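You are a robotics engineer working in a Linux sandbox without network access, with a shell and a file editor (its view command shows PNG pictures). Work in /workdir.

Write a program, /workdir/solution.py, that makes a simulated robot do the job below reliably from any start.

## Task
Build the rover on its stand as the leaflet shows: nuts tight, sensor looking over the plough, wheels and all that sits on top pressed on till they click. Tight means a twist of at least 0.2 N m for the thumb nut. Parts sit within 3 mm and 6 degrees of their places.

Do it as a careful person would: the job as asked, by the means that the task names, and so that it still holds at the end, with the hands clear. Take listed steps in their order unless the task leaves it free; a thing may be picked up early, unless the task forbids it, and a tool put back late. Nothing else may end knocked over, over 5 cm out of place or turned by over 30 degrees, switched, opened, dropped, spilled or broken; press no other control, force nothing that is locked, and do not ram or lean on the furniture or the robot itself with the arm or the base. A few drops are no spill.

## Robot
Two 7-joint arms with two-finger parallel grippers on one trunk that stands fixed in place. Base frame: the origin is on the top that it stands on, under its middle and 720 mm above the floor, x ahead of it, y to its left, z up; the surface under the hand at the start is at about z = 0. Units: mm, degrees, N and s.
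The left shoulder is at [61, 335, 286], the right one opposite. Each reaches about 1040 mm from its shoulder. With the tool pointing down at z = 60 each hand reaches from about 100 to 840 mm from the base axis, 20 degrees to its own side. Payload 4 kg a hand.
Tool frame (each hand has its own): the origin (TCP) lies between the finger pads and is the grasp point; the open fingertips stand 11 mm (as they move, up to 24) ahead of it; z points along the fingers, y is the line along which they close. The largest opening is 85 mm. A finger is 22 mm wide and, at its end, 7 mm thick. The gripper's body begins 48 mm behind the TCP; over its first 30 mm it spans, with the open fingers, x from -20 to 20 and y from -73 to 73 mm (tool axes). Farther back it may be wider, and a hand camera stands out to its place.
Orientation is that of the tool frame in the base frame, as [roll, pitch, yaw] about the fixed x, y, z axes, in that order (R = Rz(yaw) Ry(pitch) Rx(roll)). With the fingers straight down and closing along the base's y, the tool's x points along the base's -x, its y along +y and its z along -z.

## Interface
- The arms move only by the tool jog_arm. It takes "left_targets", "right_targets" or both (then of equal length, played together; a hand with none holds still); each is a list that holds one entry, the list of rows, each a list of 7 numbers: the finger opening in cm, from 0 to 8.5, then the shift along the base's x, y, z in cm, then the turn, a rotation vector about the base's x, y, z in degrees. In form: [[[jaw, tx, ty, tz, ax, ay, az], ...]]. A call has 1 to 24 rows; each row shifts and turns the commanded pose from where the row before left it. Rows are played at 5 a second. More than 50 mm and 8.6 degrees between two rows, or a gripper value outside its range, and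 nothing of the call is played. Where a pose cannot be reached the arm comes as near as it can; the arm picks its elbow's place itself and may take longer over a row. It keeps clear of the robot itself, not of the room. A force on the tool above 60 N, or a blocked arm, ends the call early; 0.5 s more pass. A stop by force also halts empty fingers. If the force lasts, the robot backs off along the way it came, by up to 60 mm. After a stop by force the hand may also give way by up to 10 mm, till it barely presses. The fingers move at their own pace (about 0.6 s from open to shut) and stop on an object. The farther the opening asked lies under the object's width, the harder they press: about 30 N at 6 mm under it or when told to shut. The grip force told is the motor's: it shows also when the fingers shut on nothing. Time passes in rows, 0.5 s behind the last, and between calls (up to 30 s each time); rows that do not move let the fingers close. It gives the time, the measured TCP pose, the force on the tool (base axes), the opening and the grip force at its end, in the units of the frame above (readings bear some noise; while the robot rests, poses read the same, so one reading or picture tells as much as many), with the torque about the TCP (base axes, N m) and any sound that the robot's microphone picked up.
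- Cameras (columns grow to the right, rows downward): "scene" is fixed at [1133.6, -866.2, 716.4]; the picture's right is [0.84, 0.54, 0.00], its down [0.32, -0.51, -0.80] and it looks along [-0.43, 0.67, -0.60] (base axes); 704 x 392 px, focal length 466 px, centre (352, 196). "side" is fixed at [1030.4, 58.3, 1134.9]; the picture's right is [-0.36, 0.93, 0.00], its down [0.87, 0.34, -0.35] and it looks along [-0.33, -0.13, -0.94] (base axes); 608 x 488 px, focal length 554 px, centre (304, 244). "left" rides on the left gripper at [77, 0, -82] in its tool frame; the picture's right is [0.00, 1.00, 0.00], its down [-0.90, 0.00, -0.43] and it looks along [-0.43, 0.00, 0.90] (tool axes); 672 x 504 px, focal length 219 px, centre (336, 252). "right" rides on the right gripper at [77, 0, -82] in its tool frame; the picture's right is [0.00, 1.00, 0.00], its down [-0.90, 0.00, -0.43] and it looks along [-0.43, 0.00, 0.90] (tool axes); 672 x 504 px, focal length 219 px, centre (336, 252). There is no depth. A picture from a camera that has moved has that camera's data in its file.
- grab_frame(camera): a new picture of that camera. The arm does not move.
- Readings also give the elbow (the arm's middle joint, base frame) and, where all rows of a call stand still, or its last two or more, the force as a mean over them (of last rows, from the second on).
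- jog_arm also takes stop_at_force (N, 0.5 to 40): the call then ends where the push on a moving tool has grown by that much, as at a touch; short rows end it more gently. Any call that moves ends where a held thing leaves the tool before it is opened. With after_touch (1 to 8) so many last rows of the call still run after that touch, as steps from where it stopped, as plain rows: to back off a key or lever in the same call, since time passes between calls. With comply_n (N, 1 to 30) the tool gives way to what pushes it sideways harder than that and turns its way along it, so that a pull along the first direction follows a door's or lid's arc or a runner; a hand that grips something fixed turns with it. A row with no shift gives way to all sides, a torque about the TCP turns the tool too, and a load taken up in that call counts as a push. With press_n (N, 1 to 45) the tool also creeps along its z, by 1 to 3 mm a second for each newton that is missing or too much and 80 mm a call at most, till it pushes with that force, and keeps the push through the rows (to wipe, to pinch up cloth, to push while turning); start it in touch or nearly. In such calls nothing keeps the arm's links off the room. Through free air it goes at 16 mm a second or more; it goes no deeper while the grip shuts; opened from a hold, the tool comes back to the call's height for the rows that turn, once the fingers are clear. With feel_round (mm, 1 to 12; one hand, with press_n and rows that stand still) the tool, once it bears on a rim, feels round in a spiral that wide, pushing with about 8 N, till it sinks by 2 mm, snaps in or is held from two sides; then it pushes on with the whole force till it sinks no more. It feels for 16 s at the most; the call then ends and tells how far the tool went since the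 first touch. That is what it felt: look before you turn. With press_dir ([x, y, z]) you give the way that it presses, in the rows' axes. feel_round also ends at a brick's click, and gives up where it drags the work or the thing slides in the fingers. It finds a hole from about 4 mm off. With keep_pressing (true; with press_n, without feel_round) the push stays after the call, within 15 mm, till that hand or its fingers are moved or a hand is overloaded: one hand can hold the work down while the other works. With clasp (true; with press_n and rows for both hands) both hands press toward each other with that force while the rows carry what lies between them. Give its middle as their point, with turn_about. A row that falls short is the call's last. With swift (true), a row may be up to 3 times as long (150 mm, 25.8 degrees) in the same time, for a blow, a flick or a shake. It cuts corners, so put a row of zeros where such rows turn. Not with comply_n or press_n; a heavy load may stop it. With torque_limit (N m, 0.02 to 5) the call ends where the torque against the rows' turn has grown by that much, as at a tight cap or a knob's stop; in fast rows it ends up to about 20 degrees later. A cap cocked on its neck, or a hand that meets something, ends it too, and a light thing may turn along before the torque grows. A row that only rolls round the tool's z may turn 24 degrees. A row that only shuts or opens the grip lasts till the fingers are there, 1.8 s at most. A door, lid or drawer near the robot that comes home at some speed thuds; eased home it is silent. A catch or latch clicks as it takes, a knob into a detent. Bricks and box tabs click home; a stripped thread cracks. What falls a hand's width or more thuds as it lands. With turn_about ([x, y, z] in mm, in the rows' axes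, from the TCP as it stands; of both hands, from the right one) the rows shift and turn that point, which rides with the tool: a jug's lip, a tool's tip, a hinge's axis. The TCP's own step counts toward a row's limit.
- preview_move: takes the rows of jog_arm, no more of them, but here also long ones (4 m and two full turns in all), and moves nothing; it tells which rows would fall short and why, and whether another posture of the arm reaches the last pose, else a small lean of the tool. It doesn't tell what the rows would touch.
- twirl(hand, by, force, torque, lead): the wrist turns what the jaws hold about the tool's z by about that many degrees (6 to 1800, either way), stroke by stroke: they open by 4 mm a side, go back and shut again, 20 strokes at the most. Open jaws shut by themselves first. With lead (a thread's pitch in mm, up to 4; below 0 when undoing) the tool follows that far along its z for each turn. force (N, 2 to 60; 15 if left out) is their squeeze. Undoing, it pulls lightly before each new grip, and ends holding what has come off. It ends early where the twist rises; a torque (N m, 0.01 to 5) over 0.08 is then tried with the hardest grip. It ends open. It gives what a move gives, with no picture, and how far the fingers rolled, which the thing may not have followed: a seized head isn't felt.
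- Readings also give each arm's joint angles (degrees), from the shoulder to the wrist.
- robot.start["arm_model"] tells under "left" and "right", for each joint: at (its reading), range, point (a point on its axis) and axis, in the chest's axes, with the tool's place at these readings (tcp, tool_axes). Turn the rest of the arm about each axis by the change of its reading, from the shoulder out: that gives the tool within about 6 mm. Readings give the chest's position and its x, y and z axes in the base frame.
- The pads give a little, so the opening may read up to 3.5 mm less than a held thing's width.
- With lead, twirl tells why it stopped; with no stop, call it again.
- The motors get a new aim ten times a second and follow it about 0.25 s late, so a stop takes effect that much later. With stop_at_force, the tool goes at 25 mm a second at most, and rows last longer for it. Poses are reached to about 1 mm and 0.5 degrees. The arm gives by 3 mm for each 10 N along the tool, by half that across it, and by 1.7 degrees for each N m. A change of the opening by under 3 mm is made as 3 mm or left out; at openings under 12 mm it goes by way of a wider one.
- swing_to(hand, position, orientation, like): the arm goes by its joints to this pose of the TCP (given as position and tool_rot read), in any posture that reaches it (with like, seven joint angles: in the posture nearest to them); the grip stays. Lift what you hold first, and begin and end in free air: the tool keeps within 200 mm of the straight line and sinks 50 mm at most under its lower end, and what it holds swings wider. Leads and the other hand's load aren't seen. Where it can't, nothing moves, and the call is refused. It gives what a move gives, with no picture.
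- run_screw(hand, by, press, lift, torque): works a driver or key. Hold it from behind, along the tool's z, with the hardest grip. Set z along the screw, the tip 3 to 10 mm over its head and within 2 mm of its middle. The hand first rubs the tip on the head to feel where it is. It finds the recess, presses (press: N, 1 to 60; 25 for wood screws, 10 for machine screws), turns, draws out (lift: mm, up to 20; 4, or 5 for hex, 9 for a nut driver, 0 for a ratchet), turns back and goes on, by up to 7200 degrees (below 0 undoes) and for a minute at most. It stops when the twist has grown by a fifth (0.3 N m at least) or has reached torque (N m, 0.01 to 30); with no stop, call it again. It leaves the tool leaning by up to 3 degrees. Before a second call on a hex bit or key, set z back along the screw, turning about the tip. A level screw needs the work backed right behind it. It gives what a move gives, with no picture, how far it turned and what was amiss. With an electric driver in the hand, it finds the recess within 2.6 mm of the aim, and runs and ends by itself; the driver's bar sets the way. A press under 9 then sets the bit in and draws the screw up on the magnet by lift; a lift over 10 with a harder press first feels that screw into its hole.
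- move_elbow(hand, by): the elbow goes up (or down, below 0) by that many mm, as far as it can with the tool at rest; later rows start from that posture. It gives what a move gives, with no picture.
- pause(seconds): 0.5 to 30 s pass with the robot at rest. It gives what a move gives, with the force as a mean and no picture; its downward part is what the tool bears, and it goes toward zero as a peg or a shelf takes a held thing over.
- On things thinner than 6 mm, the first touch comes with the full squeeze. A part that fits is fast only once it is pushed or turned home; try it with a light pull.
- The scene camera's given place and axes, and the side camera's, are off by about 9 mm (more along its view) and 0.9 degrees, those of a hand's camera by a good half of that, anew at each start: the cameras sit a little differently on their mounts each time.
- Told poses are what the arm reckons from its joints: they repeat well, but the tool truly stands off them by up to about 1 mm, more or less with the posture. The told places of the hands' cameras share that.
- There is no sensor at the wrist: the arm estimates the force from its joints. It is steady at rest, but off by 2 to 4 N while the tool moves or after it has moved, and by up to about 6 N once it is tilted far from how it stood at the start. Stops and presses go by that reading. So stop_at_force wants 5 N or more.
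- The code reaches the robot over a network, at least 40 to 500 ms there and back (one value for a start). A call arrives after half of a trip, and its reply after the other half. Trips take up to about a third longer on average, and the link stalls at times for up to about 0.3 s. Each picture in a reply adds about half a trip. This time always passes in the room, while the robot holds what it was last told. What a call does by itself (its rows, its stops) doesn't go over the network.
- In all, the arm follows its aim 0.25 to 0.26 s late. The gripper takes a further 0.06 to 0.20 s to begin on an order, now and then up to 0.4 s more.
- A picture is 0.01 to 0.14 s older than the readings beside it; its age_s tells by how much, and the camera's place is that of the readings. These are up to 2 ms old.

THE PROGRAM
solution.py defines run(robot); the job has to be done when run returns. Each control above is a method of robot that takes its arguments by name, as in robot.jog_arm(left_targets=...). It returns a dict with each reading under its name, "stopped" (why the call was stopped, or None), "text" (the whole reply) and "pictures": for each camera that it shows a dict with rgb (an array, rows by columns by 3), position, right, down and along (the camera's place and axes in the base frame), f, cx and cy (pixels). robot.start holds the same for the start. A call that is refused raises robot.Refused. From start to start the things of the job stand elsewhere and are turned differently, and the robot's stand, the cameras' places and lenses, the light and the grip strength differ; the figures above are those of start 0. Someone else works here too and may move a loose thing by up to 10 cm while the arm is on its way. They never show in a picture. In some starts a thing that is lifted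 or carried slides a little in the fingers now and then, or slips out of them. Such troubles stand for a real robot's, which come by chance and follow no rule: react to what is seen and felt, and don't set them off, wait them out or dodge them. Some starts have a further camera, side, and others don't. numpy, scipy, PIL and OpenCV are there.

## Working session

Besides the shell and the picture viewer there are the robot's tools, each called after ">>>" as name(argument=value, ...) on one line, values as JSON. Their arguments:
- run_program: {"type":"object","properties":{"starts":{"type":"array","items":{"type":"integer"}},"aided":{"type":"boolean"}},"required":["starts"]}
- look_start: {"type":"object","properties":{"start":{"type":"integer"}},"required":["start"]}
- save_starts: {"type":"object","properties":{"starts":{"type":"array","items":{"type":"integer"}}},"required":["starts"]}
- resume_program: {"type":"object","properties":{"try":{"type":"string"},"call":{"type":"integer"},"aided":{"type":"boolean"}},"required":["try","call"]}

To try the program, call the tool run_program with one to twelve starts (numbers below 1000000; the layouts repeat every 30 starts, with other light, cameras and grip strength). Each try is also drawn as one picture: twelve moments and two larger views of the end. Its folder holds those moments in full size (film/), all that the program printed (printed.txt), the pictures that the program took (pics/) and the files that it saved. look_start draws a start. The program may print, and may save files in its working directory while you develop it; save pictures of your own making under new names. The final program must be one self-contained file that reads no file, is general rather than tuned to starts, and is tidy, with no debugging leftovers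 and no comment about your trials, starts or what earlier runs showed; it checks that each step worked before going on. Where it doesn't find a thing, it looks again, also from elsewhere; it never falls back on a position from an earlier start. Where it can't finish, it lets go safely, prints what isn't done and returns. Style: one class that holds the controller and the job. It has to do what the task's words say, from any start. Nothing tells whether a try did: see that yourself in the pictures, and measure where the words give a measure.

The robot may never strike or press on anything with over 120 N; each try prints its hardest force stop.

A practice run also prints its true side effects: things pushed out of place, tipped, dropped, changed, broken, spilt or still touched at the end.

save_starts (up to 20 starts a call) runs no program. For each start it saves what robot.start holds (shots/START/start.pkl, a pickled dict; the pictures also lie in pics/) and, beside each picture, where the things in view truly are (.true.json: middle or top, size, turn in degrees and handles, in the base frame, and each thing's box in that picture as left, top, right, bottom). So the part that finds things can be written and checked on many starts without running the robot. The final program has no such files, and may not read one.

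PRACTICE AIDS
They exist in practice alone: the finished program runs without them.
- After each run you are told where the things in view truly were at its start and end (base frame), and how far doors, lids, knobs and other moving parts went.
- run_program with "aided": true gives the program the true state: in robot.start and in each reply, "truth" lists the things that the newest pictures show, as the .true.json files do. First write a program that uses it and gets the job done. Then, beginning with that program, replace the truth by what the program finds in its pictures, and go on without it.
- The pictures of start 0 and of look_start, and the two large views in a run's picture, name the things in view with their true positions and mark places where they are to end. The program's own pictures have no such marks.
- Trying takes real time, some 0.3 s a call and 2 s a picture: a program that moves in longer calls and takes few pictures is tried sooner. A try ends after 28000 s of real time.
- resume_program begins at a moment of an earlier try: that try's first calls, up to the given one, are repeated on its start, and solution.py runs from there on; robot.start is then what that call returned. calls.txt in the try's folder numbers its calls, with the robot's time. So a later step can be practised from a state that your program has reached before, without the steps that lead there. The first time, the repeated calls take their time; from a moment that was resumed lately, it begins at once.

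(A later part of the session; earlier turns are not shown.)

>>> run_program(starts=[102,104,105,106,107,108,109])

```text
start 102: the program ran to its end; ended at 1322 s after 432 calls; force stops 0; side effects: none; picture: runs/042_start102/film.png
truly, at the start (base frame, mm): drive motor middle [619.0, -467.0, 16.0], turned -104.0 degrees; drive motor middle [560.0, -452.0, 16.0], turned -104.0 degrees; motor clamp middle [796.0, -292.0, 9.0], turned -48.0 degrees; drive motor middle [810.0, 148.0, 16.0], turned -68.0 degrees; drive motor middle [754.0, 126.0, 16.0], turned -68.0 degrees; motor clamp middle [422.0, 173.0, 9.0], turned -102.0 degrees; rover battery middle [769.0, -498.0, 13.0], turned 154.0 degrees; thumb nut middle [726.0, -63.0, 8.0], turned 158.0 degrees; thumb nut middle [512.0, 315.0, 8.0], turned -48.0 degrees; rover wheel middle [613.0, -330.0, 33.0], turned 84.0 degrees; rover wheel middle [749.0, -4.0, 33.0], turned 92.0 degrees; rover wheel middle [519.0, -321.0, 33.0], turned 84.0 degrees; rover wheel middle [655.0, -7.0, 33.0], turned 92.0 degrees; deck middle [403.0, -471.0, 8.0], turned 52.0 degrees; controller middle [857.0, 292.0, 12.0], turned -36.0 degrees; plough middle [522.0, 143.0, 21.0], turned 91.0 degrees
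truly, at the end (base frame, mm): drive motor middle [703.0, -193.0, 42.0], turned 177.0 degrees; drive motor middle [579.0, -192.0, 42.0], turned 172.0 degrees; motor clamp middle [703.0, -151.0, 54.0], turned 90.0 degrees; drive motor middle [704.0, -109.0, 42.0], turned 180.0 degrees; drive motor middle [579.0, -108.0, 42.0], turned 170.0 degrees; motor clamp middle [579.0, -150.0, 54.0], turned -90.0 degrees; rover battery middle [769.0, -498.0, 13.0], turned 154.0 degrees; thumb nut middle [724.0, -75.0, 8.0], turned 165.0 degrees; thumb nut middle [579.0, -150.0, 70.0], turned -138.0 degrees; rover wheel middle [613.0, -330.0, 33.0], turned 84.0 degrees; rover wheel middle [749.0, -4.0, 33.0], turned 92.0 degrees; rover wheel middle [519.0, -321.0, 33.0], turned 84.0 degrees; rover wheel middle [655.0, -7.0, 33.0], turned 92.0 degrees; deck middle [403.0, -471.0, 8.0], turned 52.0 degrees; controller middle [857.0, 292.0, 12.0], turned -36.0 degrees; plough middle [522.0, 143.0, 21.0], turned 91.0 degrees
Trying again: the nut didn't slide along.
Trying again: no nut is within reach.
Trying again: no nut is within reach.
Trying again: no nut is within reach.
Trying again: no nut is within reach.
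Trying again: no nut is within reach.
Trying again: no nut is within reach.
Trying again: no nut is within reach.
Trying again: no nut is within reach.
Trying again: no nut is within reach.
Trying again: no nut is within reach.
Trying again: no nut is within reach.
Trying again: no nut is within reach.
Trying again: no nut is within reach.
Stopped: the nut couldn't be mounted.
Not mounted: 1 x nut, 4 x wheel, 1 x battery, 1 x deck, 1 x controller, 1 x plough, 1 x sensor, 1 x mast.

start 104: the program ran to its end; ended at 1482 s after 662 calls; force stops 0; side effects: none; picture: runs/042_start104/film.png
truly, at the start (base frame, mm): drive motor middle [683.0, -108.0, 16.0], turned -75.0 degrees; drive motor middle [626.0, -124.0, 16.0], turned -75.0 degrees; motor clamp middle [438.0, -29.0, 9.0], turned -117.0 degrees; drive motor middle [754.0, 445.0, 16.0], turned -84.0 degrees; drive motor middle [694.0, 439.0, 16.0], turned -84.0 degrees; motor clamp middle [479.0, 325.0, 9.0], turned 151.0 degrees; rover battery middle [588.0, -241.0, 13.0], turned 31.0 degrees; thumb nut middle [467.0, 66.0, 8.0], turned 86.0 degrees; thumb nut middle [655.0, 293.0, 8.0], turned -177.0 degrees; rover wheel middle [627.0, 41.0, 33.0], turned 83.0 degrees; rover wheel middle [685.0, 354.0, 33.0], turned 87.0 degrees; rover wheel middle [534.0, 53.0, 33.0], turned 83.0 degrees; rover wheel middle [591.0, 359.0, 33.0], turned 87.0 degrees; deck middle [787.0, -217.0, 8.0], turned -73.0 degrees; controller middle [806.0, 599.0, 12.0], turned -21.0 degrees; plough middle [466.0, 545.0, 14.0], turned -74.0 degrees
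truly, at the end (base frame, mm): drive motor middle [530.0, 241.0, 42.0], turned -93.0 degrees; drive motor middle [529.0, 159.0, 42.0], turned 178.0 degrees; motor clamp middle [530.0, 200.0, 54.0], turned -91.0 degrees; drive motor middle [654.0, 158.0, 42.0], turned 0.0 degrees; drive motor middle [654.0, 241.0, 42.0], turned 24.0 degrees; motor clamp middle [654.0, 199.0, 54.0], turned 90.0 degrees; rover battery middle [592.0, 200.0, 43.0], turned 90.0 degrees; thumb nut middle [530.0, 200.0, 70.0], turned 85.0 degrees; thumb nut middle [654.0, 199.0, 70.0], turned 156.0 degrees; rover wheel middle [654.0, 125.0, 42.0], turned -179.0 degrees; rover wheel middle [530.0, 274.0, 42.0], turned 5.0 degrees; rover wheel middle [529.0, 126.0, 42.0], turned 180.0 degrees; rover wheel middle [654.0, 274.0, 42.0], turned -179.0 degrees; deck middle [592.0, 199.0, 74.0], turned 90.0 degrees; controller middle [592.0, 199.0, 84.0], turned -91.0 degrees; plough middle [702.0, 199.0, 37.0], turned 90.0 degrees
Trying again: the nut isn't where it was.
Trying again: the deck slipped out of the fingers.
The rover is built.

start 105: the program ran to its end; ended at 1580 s after 734 calls; force stops 0; side effects: none; picture: runs/042_start105/film.png
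truly, at the start (base frame, mm): drive motor middle [868.0, -293.0, 16.0], turned -102.0 degrees; drive motor middle [809.0, -280.0, 16.0], turned -102.0 degrees; motor clamp middle [560.0, -522.0, 9.0], turned -112.0 degrees; drive motor middle [735.0, 128.0, 16.0], turned -87.0 degrees; drive motor middle [675.0, 125.0, 16.0], turned -87.0 degrees; motor clamp middle [775.0, 338.0, 9.0], turned 43.0 degrees; rover battery middle [728.0, -592.0, 13.0], turned -30.0 degrees; thumb nut middle [656.0, -469.0, 8.0], turned 96.0 degrees; thumb nut middle [549.0, 17.0, 8.0], turned -8.0 degrees; rover wheel middle [636.0, -316.0, 33.0], turned 88.0 degrees; rover wheel middle [736.0, -25.0, 33.0], turned 90.0 degrees; rover wheel middle [542.0, -313.0, 33.0], turned 88.0 degrees; rover wheel middle [642.0, -25.0, 33.0], turned 90.0 degrees; deck middle [415.0, -486.0, 8.0], turned -40.0 degrees; controller middle [860.0, 131.0, 12.0], turned -118.0 degrees; plough middle [516.0, 150.0, 21.0], turned 90.0 degrees
truly, at the end (base frame, mm): drive motor middle [704.0, -191.0, 42.0], turned 0.0 degrees; drive motor middle [580.0, -191.0, 42.0], turned 0.0 degrees; motor clamp middle [580.0, -150.0, 54.0], turned -90.0 degrees; drive motor middle [704.0, -108.0, 42.0], turned -180.0 degrees; drive motor middle [579.0, -108.0, 42.0], turned 9.0 degrees; motor clamp middle [704.0, -150.0, 54.0], turned 90.0 degrees; rover battery middle [642.0, -150.0, 43.0], turned 90.0 degrees; thumb nut middle [703.0, -150.0, 70.0], turned 63.0 degrees; thumb nut middle [579.0, -150.0, 70.0], turned -62.0 degrees; rover wheel middle [704.0, -224.0, 42.0], turned 0.0 degrees; rover wheel middle [704.0, -75.0, 42.0], turned -180.0 degrees; rover wheel middle [580.0, -224.0, 42.0], turned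 0.0 degrees; rover wheel middle [579.0, -76.0, 42.0], turned 0.0 degrees; deck middle [641.0, -150.0, 74.0], turned 90.0 degrees; controller middle [641.0, -150.0, 84.0], turned -90.0 degrees; plough middle [751.0, -150.0, 37.0], turned 90.0 degrees
Trying again: the clamp slipped out of the fingers.
Trying again: the nut slipped out of the fingers.
The rover is built.

start 106: the program ran to its end; ended at 1626 s after 739 calls; force stops 0; side effects: none; picture: runs/042_start106/film.png
truly, at the start (base frame, mm): drive motor middle [712.0, -421.0, 16.0], turned -107.0 degrees; drive motor middle [655.0, -403.0, 16.0], turned -107.0 degrees; motor clamp middle [636.0, -559.0, 9.0], turned 16.0 degrees; drive motor middle [658.0, 105.0, 16.0], turned -91.0 degrees; drive motor middle [598.0, 106.0, 16.0], turned -91.0 degrees; motor clamp middle [798.0, -111.0, 9.0], turned -129.0 degrees; rover battery middle [752.0, -538.0, 13.0], turned 122.0 degrees; thumb nut middle [464.0, -35.0, 8.0], turned 74.0 degrees; thumb nut middle [708.0, 65.0, 8.0], turned 91.0 degrees; rover wheel middle [652.0, -281.0, 33.0], turned 107.0 degrees; rover wheel middle [626.0, -19.0, 33.0], turned 91.0 degrees; rover wheel middle [562.0, -308.0, 33.0], turned 107.0 degrees; rover wheel middle [532.0, -19.0, 33.0], turned 91.0 degrees; deck middle [449.0, -489.0, 8.0], turned -104.0 degrees; controller middle [748.0, 213.0, 12.0], turned -136.0 degrees; plough middle [429.0, 204.0, 17.0], turned 55.0 degrees
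truly, at the end (base frame, mm): drive motor middle [530.0, -191.0, 42.0], turned 14.0 degrees; drive motor middle [654.0, -191.0, 42.0], turned 8.0 degrees; motor clamp middle [530.0, -149.0, 54.0], turned 90.0 degrees; drive motor middle [654.0, -108.0, 42.0], turned 31.0 degrees; drive motor middle [529.0, -108.0, 42.0], turned 3.0 degrees; motor clamp middle [653.0, -149.0, 54.0], turned -90.0 degrees; rover battery middle [592.0, -149.0, 43.0], turned 90.0 degrees; thumb nut middle [530.0, -149.0, 70.0], turned 49.0 degrees; thumb nut middle [654.0, -149.0, 70.0], turned -19.0 degrees; rover wheel middle [654.0, -224.0, 42.0], turned 180.0 degrees; rover wheel middle [654.0, -75.0, 42.0], turned -1.0 degrees; rover wheel middle [530.0, -224.0, 42.0], turned 0.0 degrees; rover wheel middle [529.0, -76.0, 42.0], turned 0.0 degrees; deck middle [592.0, -149.0, 74.0], turned -90.0 degrees; controller middle [592.0, -149.0, 84.0], turned 90.0 degrees; plough middle [702.0, -149.0, 37.0], turned 90.0 degrees
Trying again: the fingers missed the nut.
The rover is built.

start 107: the program ran to its end; ended at 1477 s after 702 calls; force stops 0; side effects: none; picture: runs/042_start107/film.png
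truly, at the start (base frame, mm): drive motor middle [739.0, -411.0, 16.0], turned -85.0 degrees; drive motor middle [679.0, -416.0, 16.0], turned -85.0 degrees; motor clamp middle [529.0, -526.0, 9.0], turned 19.0 degrees; drive motor middle [748.0, 106.0, 16.0], turned -98.0 degrees; drive motor middle [688.0, 114.0, 16.0], turned -98.0 degrees; motor clamp middle [558.0, -8.0, 9.0], turned 150.0 degrees; rover battery middle [661.0, -557.0, 13.0], turned 140.0 degrees; thumb nut middle [474.0, -8.0, 8.0], turned -27.0 degrees; thumb nut middle [518.0, -322.0, 8.0], turned 101.0 degrees; rover wheel middle [706.0, -283.0, 33.0], turned 106.0 degrees; rover wheel middle [771.0, -2.0, 33.0], turned 99.0 degrees; rover wheel middle [616.0, -308.0, 33.0], turned 106.0 degrees; rover wheel middle [679.0, -17.0, 33.0], turned 99.0 degrees; deck middle [553.0, -401.0, 8.0], turned -178.0 degrees; controller middle [616.0, 114.0, 12.0], turned 81.0 degrees; plough middle [607.0, 345.0, 17.0], turned -166.0 degrees
truly, at the end (base frame, mm): drive motor middle [703.0, -191.0, 42.0], turned 130.0 degrees; drive motor middle [578.0, -191.0, 42.0], turned 35.0 degrees; motor clamp middle [579.0, -150.0, 54.0], turned 90.0 degrees; drive motor middle [703.0, -108.0, 42.0], turned 180.0 degrees; drive motor middle [579.0, -109.0, 42.0], turned 142.0 degrees; motor clamp middle [703.0, -150.0, 54.0], turned 90.0 degrees; rover battery middle [641.0, -151.0, 43.0], turned 90.0 degrees; thumb nut middle [579.0, -150.0, 70.0], turned -79.0 degrees; thumb nut middle [703.0, -150.0, 70.0], turned 100.0 degrees; rover wheel middle [703.0, -224.0, 42.0], turned 0.0 degrees; rover wheel middle [703.0, -76.0, 42.0], turned 180.0 degrees; rover wheel middle [578.0, -224.0, 42.0],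 turned 0.0 degrees; rover wheel middle [579.0, -76.0, 42.0], turned 180.0 degrees; deck middle [641.0, -150.0, 74.0], turned -90.0 degrees; controller middle [641.0, -150.0, 84.0], turned 90.0 degrees; plough middle [751.0, -150.0, 37.0], turned 90.0 degrees
Trying again: the motor isn't where it was.
The rover is built.

start 108: the program ran to its end; ended at 1568 s after 687 calls; force stops 0; side effects: none; picture: runs/042_start108/film.png
truly, at the start (base frame, mm): drive motor middle [798.0, -448.0, 16.0], turned -92.0 degrees; drive motor middle [738.0, -446.0, 16.0], turned -92.0 degrees; motor clamp middle [729.0, -252.0, 9.0], turned 174.0 degrees; drive motor middle [689.0, 130.0, 16.0], turned -69.0 degrees; drive motor middle [633.0, 109.0, 16.0], turned -69.0 degrees; motor clamp middle [769.0, 147.0, 9.0], turned 82.0 degrees; rover battery middle [626.0, -483.0, 13.0], turned -109.0 degrees; thumb nut middle [473.0, -171.0, 8.0], turned 158.0 degrees; thumb nut middle [491.0, -57.0, 8.0], turned -86.0 degrees; rover wheel middle [727.0, -324.0, 33.0], turned 97.0 degrees; rover wheel middle [667.0, -5.0, 33.0], turned 94.0 degrees; rover wheel middle [634.0, -336.0, 33.0], turned 97.0 degrees; rover wheel middle [573.0, -12.0, 33.0], turned 94.0 degrees; deck middle [466.0, -472.0, 8.0], turned -144.0 degrees; controller middle [733.0, 317.0, 12.0], turned -151.0 degrees; plough middle [385.0, 178.0, 17.0], turned 53.0 degrees
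truly, at the end (base frame, mm): drive motor middle [579.0, -192.0, 42.0], turned 0.0 degrees; drive motor middle [704.0, -192.0, 42.0], turned 156.0 degrees; motor clamp middle [579.0, -150.0, 54.0], turned -90.0 degrees; drive motor middle [704.0, -108.0, 42.0], turned 180.0 degrees; drive motor middle [579.0, -109.0, 42.0], turned 129.0 degrees; motor clamp middle [704.0, -151.0, 54.0], turned 90.0 degrees; rover battery middle [642.0, -150.0, 43.0], turned -90.0 degrees; thumb nut middle [703.0, -150.0, 70.0], turned 160.0 degrees; thumb nut middle [579.0, -150.0, 70.0], turned -114.0 degrees; rover wheel middle [704.0, -224.0, 42.0], turned 180.0 degrees; rover wheel middle [704.0, -76.0, 42.0], turned -1.0 degrees; rover wheel middle [579.0, -225.0, 42.0], turned -180.0 degrees; rover wheel middle [579.0, -76.0, 42.0], turned 0.0 degrees; deck middle [641.0, -150.0, 74.0], turned -90.0 degrees; controller middle [641.0, -150.0, 84.0], turned 90.0 degrees; plough middle [751.0, -150.0, 37.0], turned 90.0 degrees
The rover is built.

start 109: the program ran to its end; ended at 1491 s after 643 calls; force stops 0; side effects: none; picture: runs/042_start109/film.png
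truly, at the start (base frame, mm): drive motor middle [598.0, -398.0, 16.0], turned -97.0 degrees; drive motor middle [539.0, -391.0, 16.0], turned -97.0 degrees; motor clamp middle [785.0, -312.0, 9.0], turned 50.0 degrees; drive motor middle [650.0, 91.0, 16.0], turned -89.0 degrees; drive motor middle [590.0, 90.0, 16.0], turned -89.0 degrees; motor clamp middle [802.0, 294.0, 9.0], turned -9.0 degrees; rover battery middle [686.0, -533.0, 13.0], turned 148.0 degrees; thumb nut middle [741.0, -218.0, 8.0], turned -175.0 degrees; thumb nut middle [513.0, 41.0, 8.0], turned -118.0 degrees; rover wheel middle [573.0, -268.0, 33.0], turned 109.0 degrees; rover wheel middle [652.0, -31.0, 33.0], turned 100.0 degrees; rover wheel middle [484.0, -299.0, 33.0], turned 109.0 degrees; rover wheel middle [559.0, -47.0, 33.0], turned 100.0 degrees; deck middle [399.0, -449.0, 8.0], turned 12.0 degrees; controller middle [777.0, -4.0, 12.0], turned 129.0 degrees; plough middle [526.0, 234.0, 13.0], turned -104.0 degrees
truly, at the end (base frame, mm): drive motor middle [654.0, -192.0, 42.0], turned 118.0 degrees; drive motor middle [530.0, -192.0, 42.0], turned 164.0 degrees; motor clamp middle [654.0, -151.0, 54.0], turned 90.0 degrees; drive motor middle [654.0, -109.0, 42.0], turned -180.0 degrees; drive motor middle [530.0, -109.0, 42.0], turned 20.0 degrees; motor clamp middle [530.0, -150.0, 54.0], turned -90.0 degrees; rover battery middle [592.0, -151.0, 43.0], turned -90.0 degrees; thumb nut middle [653.0, -150.0, 70.0], turned -172.0 degrees; thumb nut middle [529.0, -151.0, 70.0], turned -144.0 degrees; rover wheel middle [654.0, -225.0, 42.0], turned -180.0 degrees; rover wheel middle [654.0, -76.0, 42.0], turned 0.0 degrees; rover wheel middle [530.0, -224.0,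 42.0], turned -180.0 degrees; rover wheel middle [530.0, -76.0, 42.0], turned -1.0 degrees; deck middle [591.0, -150.0, 74.0], turned 90.0 degrees; controller middle [591.0, -150.0, 84.0], turned 90.0 degrees; plough middle [701.0, -150.0, 37.0], turned 90.0 degrees
The rover is built.
```

View /workdir/runs/042_start102/film.png

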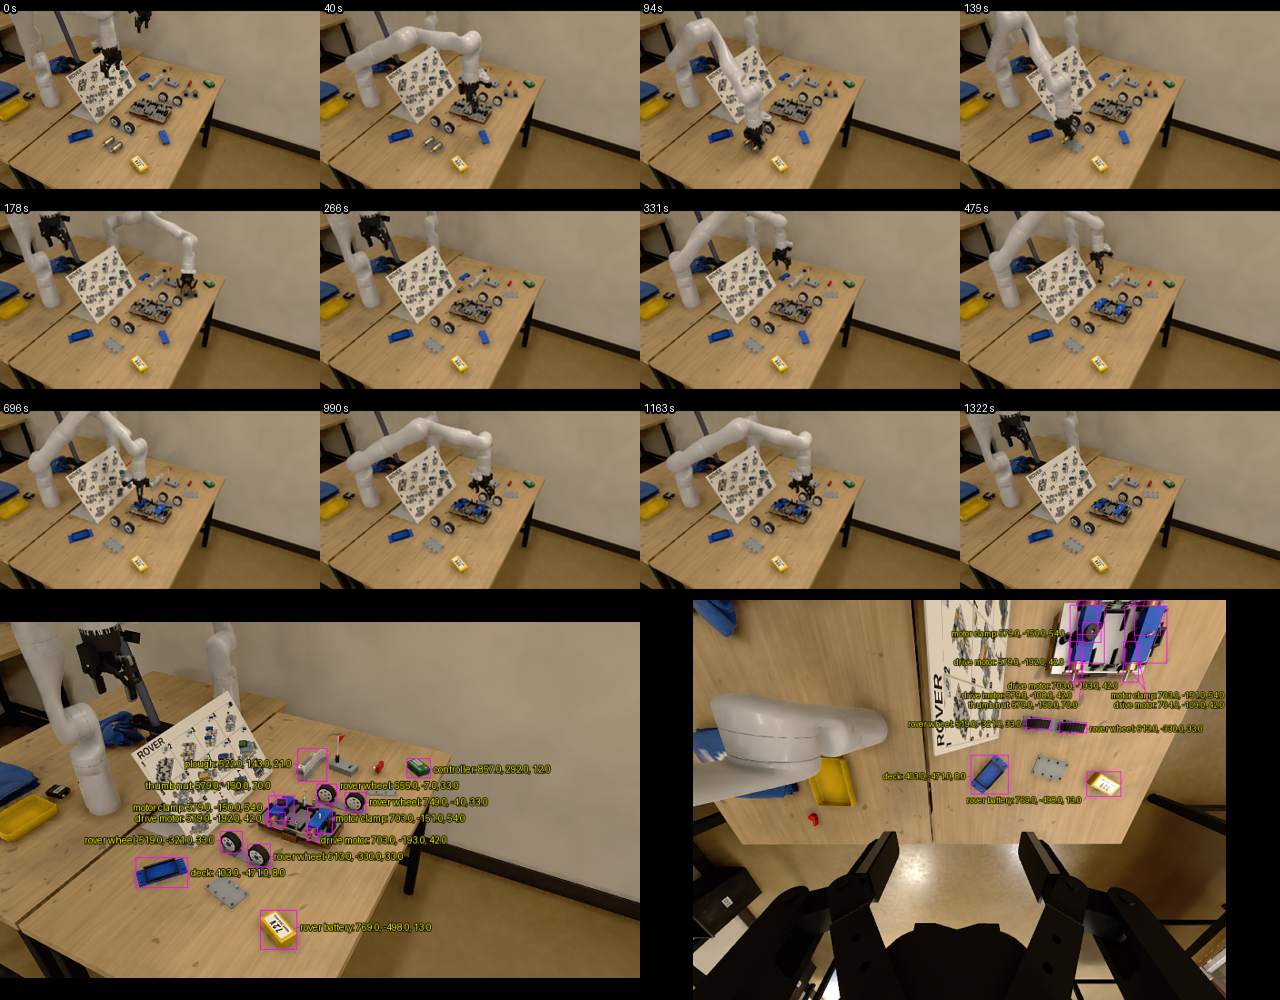

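```bash
cd /workdir && wc -l src/*.py && tail -60 runs/042_start102/calls.txt | cut -c1-220; ls runs/042_start102/pics | wc -l; ls runs/042_start102/pics | tail -20
```

```text
  183 src/s1_geometry.py
  202 src/s2_parts.py
  158 src/s3_vision.py
  384 src/s4_search.py
  267 src/s5_plan.py
  805 src/s6_job.py
 1999 total
373 1058.9 s swing_to
374 1059.2 s grab_frame
375 1064.6 s swing_to
376 1064.9 s grab_frame
377 1070.1 s swing_to
378 1070.5 s grab_frame
379 1075.9 s swing_to
380 1076.2 s grab_frame
381 1087.8 s jog_arm
382 1088.8 s jog_arm
383 1102.4 s swing_to
384 1102.7 s grab_frame
385 1108.2 s swing_to
386 1108.5 s grab_frame
387 1113.6 s swing_to
388 1114.0 s grab_frame
389 1119.4 s swing_to
390 1119.8 s grab_frame
391 1131.3 s jog_arm
392 1132.4 s jog_arm
393 1145.8 s swing_to
394 1146.1 s grab_frame
395 1151.6 s swing_to
396 1151.9 s grab_frame
397 1157.1 s swing_to
398 1157.4 s grab_frame
399 1162.8 s swing_to
400 1163.1 s grab_frame
401 1174.8 s jog_arm
402 1176.0 s jog_arm
403 1189.5 s swing_to
404 1189.8 s grab_frame
405 1195.2 s swing_to
406 1195.5 s grab_frame
407 1200.7 s swing_to
408 1201.0 s grab_frame
409 1206.5 s swing_to
410 1206.8 s grab_frame
411 1219.7 s jog_arm
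412 1220.7 s jog_arm
413 1234.2 s swing_to
414 1234.6 s grab_frame
415 1240.0 s swing_to
416 1240.3 s grab_frame
417 1245.5 s swing_to
418 1245.8 s grab_frame
419 1251.3 s swing_to
420 1251.6 s grab_frame
421 1263.8 s jog_arm
422 1264.8 s jog_arm
423 1278.3 s swing_to
424 1278.6 s grab_frame
425 1284.0 s swing_to
426 1284.4 s grab_frame
427 1289.6 s swing_to
428 1289.8 s grab_frame
429 1295.3 s swing_to
430 1295.6 s grab_frame
431 1309.3 s jog_arm
432 1321.8 s swing_to
214
457_right.json
457_right.png
459_right.json
459_right.png
464_right.json
464_right.png
466_right.json
466_right.png
468_right.json
468_right.png
470_right.json
470_right.png
474_right.json
474_right.png
476_right.json
476_right.png
478_right.json
478_right.png
480_right.json
480_right.png
```

```bash
cd /workdir && cat src/s5*.py
```

```text
# ---------------------------------------------------------------------------------- planning

HANDS = {"left": 1, "right": -1}
OTHER = {"left": "right", "right": "left"}
LINKS = (420.8, 314.3, 309.5)
WIDE, HOVER, STEEPEST, DEAREST = 85, 75, 62, 100
TILTS = (0, -12, 12, -24, 24, -33, 33, -40, 40, -47, 47, -54, 54, -61, 61)


def pointing_down(at, yaw):
    return pose(at, z=yaw, y=180)


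def shoulder_of(hand):
    return np.array([60, 330 * HANDS[hand], 285.8])


def parking(hand):
    return pointing_down((310, 385 * HANDS[hand], 450), 90 * HANDS[hand])


def senses_of(hand):
    side = HANDS[hand]
    return np.array([-side, 1, side, 1, side, 1, side])


def wrist_of(hand, tool):
    """The wrist, from the shoulder."""
    return carry(tool, -LINKS[2] * UP) - shoulder_of(hand)


def lean_of(tool):
    return angle_between(tool[:3, 2], -UP)


def upright(tool, share=1):
    """The tool, with a share of its lean taken out."""
    return turned(tool, share * lean_of(tool) * unit(np.cross(tool[:3, 2], -UP)))


def joints_for(hand, tool):
    """The joint angles that give a tool pose with the elbow at its highest, or None."""
    upper, fore, _ = LINKS
    wrist = wrist_of(hand, tool)
    if not 270 < norm(wrist) < 724 or wrist[0] < 70:
        return None
    bend = np.arccos((wrist @ wrist - upper ** 2 - fore ** 2) / (2 * upper * fore))
    dip = np.arccos(unit(wrist)[2]) - np.arctan2(fore * np.sin(bend), upper + fore * np.cos(bend))
    heading, dip, bend = np.degrees([np.arctan2(wrist[1], wrist[0]), dip, bend])
    rest = pose(y=-dip - bend, z=-heading) @ tool
    twist = np.degrees(np.arctan(rest[1, 2] / (rest[0, 2] + 1e-9)))
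    rest = pose(z=-twist) @ rest
    nod, roll = np.degrees(np.arctan2([rest[0, 2], -rest[1, 0]], [rest[2, 2], -rest[1, 1]]))
    if abs(nod) > 112 or abs(roll) > 165 or abs(nod) < 12:
        return None
    return senses_of(hand) * [heading, dip, 0, bend, twist, nod, roll]


def arm_of(hand, joints):
    """Points along an arm, and its tool's pose."""
    angles, frame, points = senses_of(hand) * joints, pose(shoulder_of(hand)), []
    for k, length in enumerate(LINKS):
        frame = frame @ pose(z=angles[2 * k], y=angles[2 * k + 1]) @ pose(length * UP)
        points.append(carry(frame, np.outer(np.arange(-9, 1) * length / 10, UP)))
    return np.vstack(points), frame @ pose(z=angles[6] + 180)


def room_of(things, shunned=()):
    """What the arms have to keep clear of, and the tool poses that they had better not use."""
    cloud = np.vstack([carry(t.pose, SHAPES[t.kind].cloud) for t in things] + [np.empty((0, 3))])
    middle = sum(t.pose[1, 3] for t in things if t.kind == "chassis")
    return Record(things=things, cloud=cloud, tall=cloud[cloud[:, 2] > 110][::2], known={},
                  sides=(min(middle - 660, -400), max(middle + 660, 400)), shunned=shunned,
                  arms={hand: arm_of(hand, joints_for(hand, parking(hand)))[0] for hand in HANDS})


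def gap_to(shape, points, reach=40):
    near = ((points > shape.corners.min(0) - reach) & (points < shape.corners.max(0) + reach))
    return distance_to(shape, points[near.all(1)]).min(initial=reach)


def swept(points, direction, lengths):
    return np.vstack([points + length * direction for length in lengths])


def arm_margins(room, hand, points):
    """By how much an arm clears tall things, the other arm and the room beside the table."""
    return [cdist(points[:-2], room.tall).min(initial=999) - 66,
            cdist(points, room.arms[OTHER[hand]]).min() - 210,
            points[:, 1].min() - room.sides[0], room.sides[1] - points[:, 1].max()]


def reach_for(room, hand, tool):
    """The posture in which a hand works at a tool pose, with its cost; or None."""
    postures = [joints_for(hand, shifted(tool, HOVER * way)) for way in (0, UP, -tool[:3, 2])]
    if any(joints is None for joints in postures) or np.ptp(postures, axis=0).max() > 80:
        return None
    joints = postures[0]
    margin = np.min([arm_margins(room, hand, arm_of(hand, each)[0]) for each in postures[::2]])
    cost = (5 * ramp(norm(wrist_of(hand, tool)), 680, 724) + 2 * ramp(abs(joints[5]), 25, 12)
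            + 10 * ramp(margin, 35, 0) ** 2
            + 9 * sum(norm((tool - other) * [50, 50, 50, 1]) < 12 for other in room.shunned))
    return Record(joints=joints, cost=cost) if margin > 0 else None


def fingers_for(room, tool, width):
    """The opening and the sideways shift with which the fingers best get to a grip; or None."""
    def gap_of(opening, shift, points):
        hand = gripper(round(opening))
        floor = lowest(hand, tool @ pose((0, shift, 0)))
        return gap_to(hand, points - [0, shift, 0], 6) if floor > 1 else -1

    points, choices = carry(inv(tool), room.cloud), []
    points = points[(abs(points[:, :2]) < 130).all(1)]
    shut = gap_of(width, 0, swept(points, -tool[2, :3], (0, 10, 25, 45)))
    points = swept(points, UP, (0, 8, 20, 45))
    for spare, shift in ((16, 0), (10, 0), (6, 0), (8, 3), (8, -3)) if shut > 0 else ():
        opening = max(12, width + spare)
        gap = min(shut, gap_of(opening, shift, points)) if opening <= WIDE else 0
        cost = 8 * ramp(gap, 5, 0) ** 2 + 6 * ramp(spare / 2 - abs(shift), 7, 0) ** 2
        if gap > 0:
            choices.append(Record(opening=opening, shift=shift, cost=cost))
    return cheapest(choices)


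def cheapest(choices):
    return min(filter(None, choices), key=lambda choice: choice.cost, default=None)


def access(room, hand, tool, width):
    """How a hand gets to a grip and away from it, with the cost; or None."""
    key = (np.round(tool, 2) + 0.0).tobytes()
    if (key, hand) not in room.known:
        room.known[key, hand] = reach_for(room, hand, tool)
    arm = room.known[key, hand]
    if arm and (key, width) not in room.known:
        room.known[key, width] = fingers_for(room, tool, width)
    fingers = arm and room.known[key, width]
    return fingers and altered(fingers, joints=arm.joints, cost=arm.cost + fingers.cost)


def tilted(frame, tilt, width, bite):
    """The tool that leans about a frame's y, with its fingertips past the origin by the bite."""
    sine, cosine = -np.sin(np.radians(tilt)), np.cos(np.radians(tilt))
    x = 11 * np.clip(sine / 0.6, -1, 1) - bite * sine
    z = fingertip(width) - (bite - (11 * np.sign(sine) - x) * sine) / cosine
    return frame @ pose(y=tilt) @ pose((-x, 0, -z))


def grips_for(thing):
    """The ways to take a thing from above as it lies.

    In the thing's own frame, aim is the tool before the fingers close and frame the tool after.
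    """
    traits, own, tried = PARTS[thing.kind], inv(thing.pose), []
    for turn, spot, side in product(traits.alike, traits.holds, SIDES):
        frame = thing.pose @ turn @ spot.frame
        closing, down = side * frame[:3, 0], unit(frame[:3, 0] * frame[2, 0] - UP)
        skews = spot.skews if abs(frame[2, 1]) < 0.2 else (0,)
        frame[:3, :3] = np.c_[np.cross(closing, down), closing, down]
        key = (np.round(frame + spot.bite, 2) + 0.0).tobytes()
        if abs(closing[2]) > 0.65 or key in tried:
            continue
        tried.append(key)
        for tilt, skew in product(TILTS, skews):
            aim, tool = (tilted(frame @ pose(z=angle), tilt, spot.width,
                                min(spot.bite, frame[2, 3] - 2)) for angle in (skew, 0))
            across = (spot.width + 26 * abs(np.sin(np.radians(skew)))) / np.cos(np.radians(skew))
            cost = spot.cost + (lean_of(aim) / 16) ** 2 + 4 * abs(closing[2]) + abs(skew) / 3
            if lean_of(aim) < STEEPEST and across < WIDE - 6:
                yield Record(aim=own @ aim, frame=own @ tool, across=across, width=spot.width,
                             cost=cost)


def suits(room, thing, grip):
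    """Whether the hand gets to a grip past the rest of the part, and that has room to turn."""
    shape = SHAPES[thing.kind]
    points = swept(carry(inv(grip.aim), shape.cloud), UP, (0, 10, 25, 45))
    around = carry(grip.frame @ inv(thing.pose @ grip.aim), room.cloud)
    return (gap_to(gripper(round(grip.across + 5)), points) > 0.5
            and (grip.across == grip.width or gap_to(shape, around) > 3))


def plan_move(room, thing, goal, fair_lean=16, limit=DEAREST):
    """The cheapest way to bring a thing to a pose in one grip, or None."""
    best, ends = None, goal @ PARTS[thing.kind].alike
    for grip in sorted(grips_for(thing), key=lambda g: g.cost):
        leans = np.degrees(np.arccos(-(ends @ grip.frame)[:, 2, 2].clip(-1, 1)))
        costs = np.where(leans < STEEPEST, grip.cost + (leans / fair_lean) ** 2, np.inf)
        for hand in HANDS if costs.min() < limit else ():
            take = access(room, hand, thing.pose @ grip.aim, grip.across)
            for k in np.argsort(costs) if take and suits(room, thing, grip) else ():
                if costs[k] + take.cost >= limit:
                    break
                put = access(room, hand, ends[k] @ grip.frame, grip.width)
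                if put:
                    cost = costs[k] + take.cost + put.cost + max(abs(put.joints - take.joints)) / 70
                    if cost < limit:
                        limit = cost
                        best = Record(thing=thing, hand=hand, grip=grip, take=take, put=put,
                                      goal=ends[k], seat=None, cost=cost)
    return best


def grippable(room, thing):
    return plan_move(room, thing, thing.pose)


def places_at(spot, room, kind, attitude):
    """The poses in which a part can lie at a spot, clear of the things around it."""
    shape = SHAPES[kind]
    frames = [resting(shape, heading @ attitude) for heading in turns("z", 8)]
    frames = [shifted(f, (spot - carry(f, shape.middle)) * [1, 1, 0]) for f in frames]
    return [f for f in frames if gap_to(shape, carry(inv(f), room.cloud)) > 12]


def touches(thing, way):
    """Where the fingertips can slide a thing along: behind it as a rake, or shut on its top.

    They easily slip off a small thing or a narrow top.
    """
    shape = SHAPES[thing.kind]
    skin = carry(thing.pose, shape.points)
    middle = skin.mean(0)
    track = (skin - middle)[abs((skin - middle) @ np.cross(way, UP)) < 16]
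    for gap in (16, 26):
        behind = middle + ((track @ way).min() - gap) * way
        yield Record(at=(*behind[:2], 3), rakes=True, cost=gap / 10)
    top = skin[skin[:, 2] > skin[:, 2].max() - 1]
    risk = 300 / shape.radius + 600 / len(top)
    for point in top[np.argsort(norm(top - middle, axis=1))][::len(top) // 20 + 1]:
        yield Record(at=point, rakes=False, cost=norm((point - middle)[:2]) / 5 + risk)


def plan_drag(room, thing):
    """A way to slide a thing to where it can be gripped, or None."""
    shape, slides, plans = SHAPES[thing.kind], [], []
    whole = room_of(room.things + [thing], room.shunned)
    for length, heading in product((35, 70, 130), turns("z", 8)):
        way = heading[:3, 0]
        path = [shifted(thing.pose, done * way) for done in np.linspace(0, length, 6)]
        gaps = [gap_to(shape, carry(inv(frame), room.cloud)) for frame in path]
        if min(gaps[1:]) >= min(gaps[0], 4):
            then = grippable(room, altered(thing, pose=path[-1]))
            slides.append(then and Record(goal=path[-1], way=way, cost=then.cost + length / 20))
    for slide in sorted(filter(None, slides), key=lambda s: s.cost):
        for touch, yaw, tilt, hand in product(touches(thing, slide.way), range(0, 360, 45),
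                                              (0, -24, 24, -40, 40), HANDS):
            aim = inv(thing.pose) @ tilted(pointing_down(touch.at, yaw), tilt, 0, 0)
            take = access(whole if touch.rakes else room, hand, thing.pose @ aim, 0)
            put = take and access(room, hand, slide.goal @ aim, 0)
            if put:
                plans.append(Record(thing=thing, hand=hand, grip=Record(aim=aim, width=0),
                                    take=take if touch.rakes else altered(take, opening=0),
                                    goal=slide.goal, rakes=touch.rakes,
                                    cost=take.cost + put.cost + (tilt / 16) ** 2 + touch.cost))
        if plans:
            break
    return cheapest(plans)


def crowds(other, kind, frames, margin):
    """Whether a thing comes nearer than the margin to a part in any of these poses."""
    shape, cloud = SHAPES[kind], carry(other.pose, SHAPES[other.kind].cloud)
    return any(gap_to(shape, carry(inv(frame), cloud), margin + 1) < margin for frame in frames)
```

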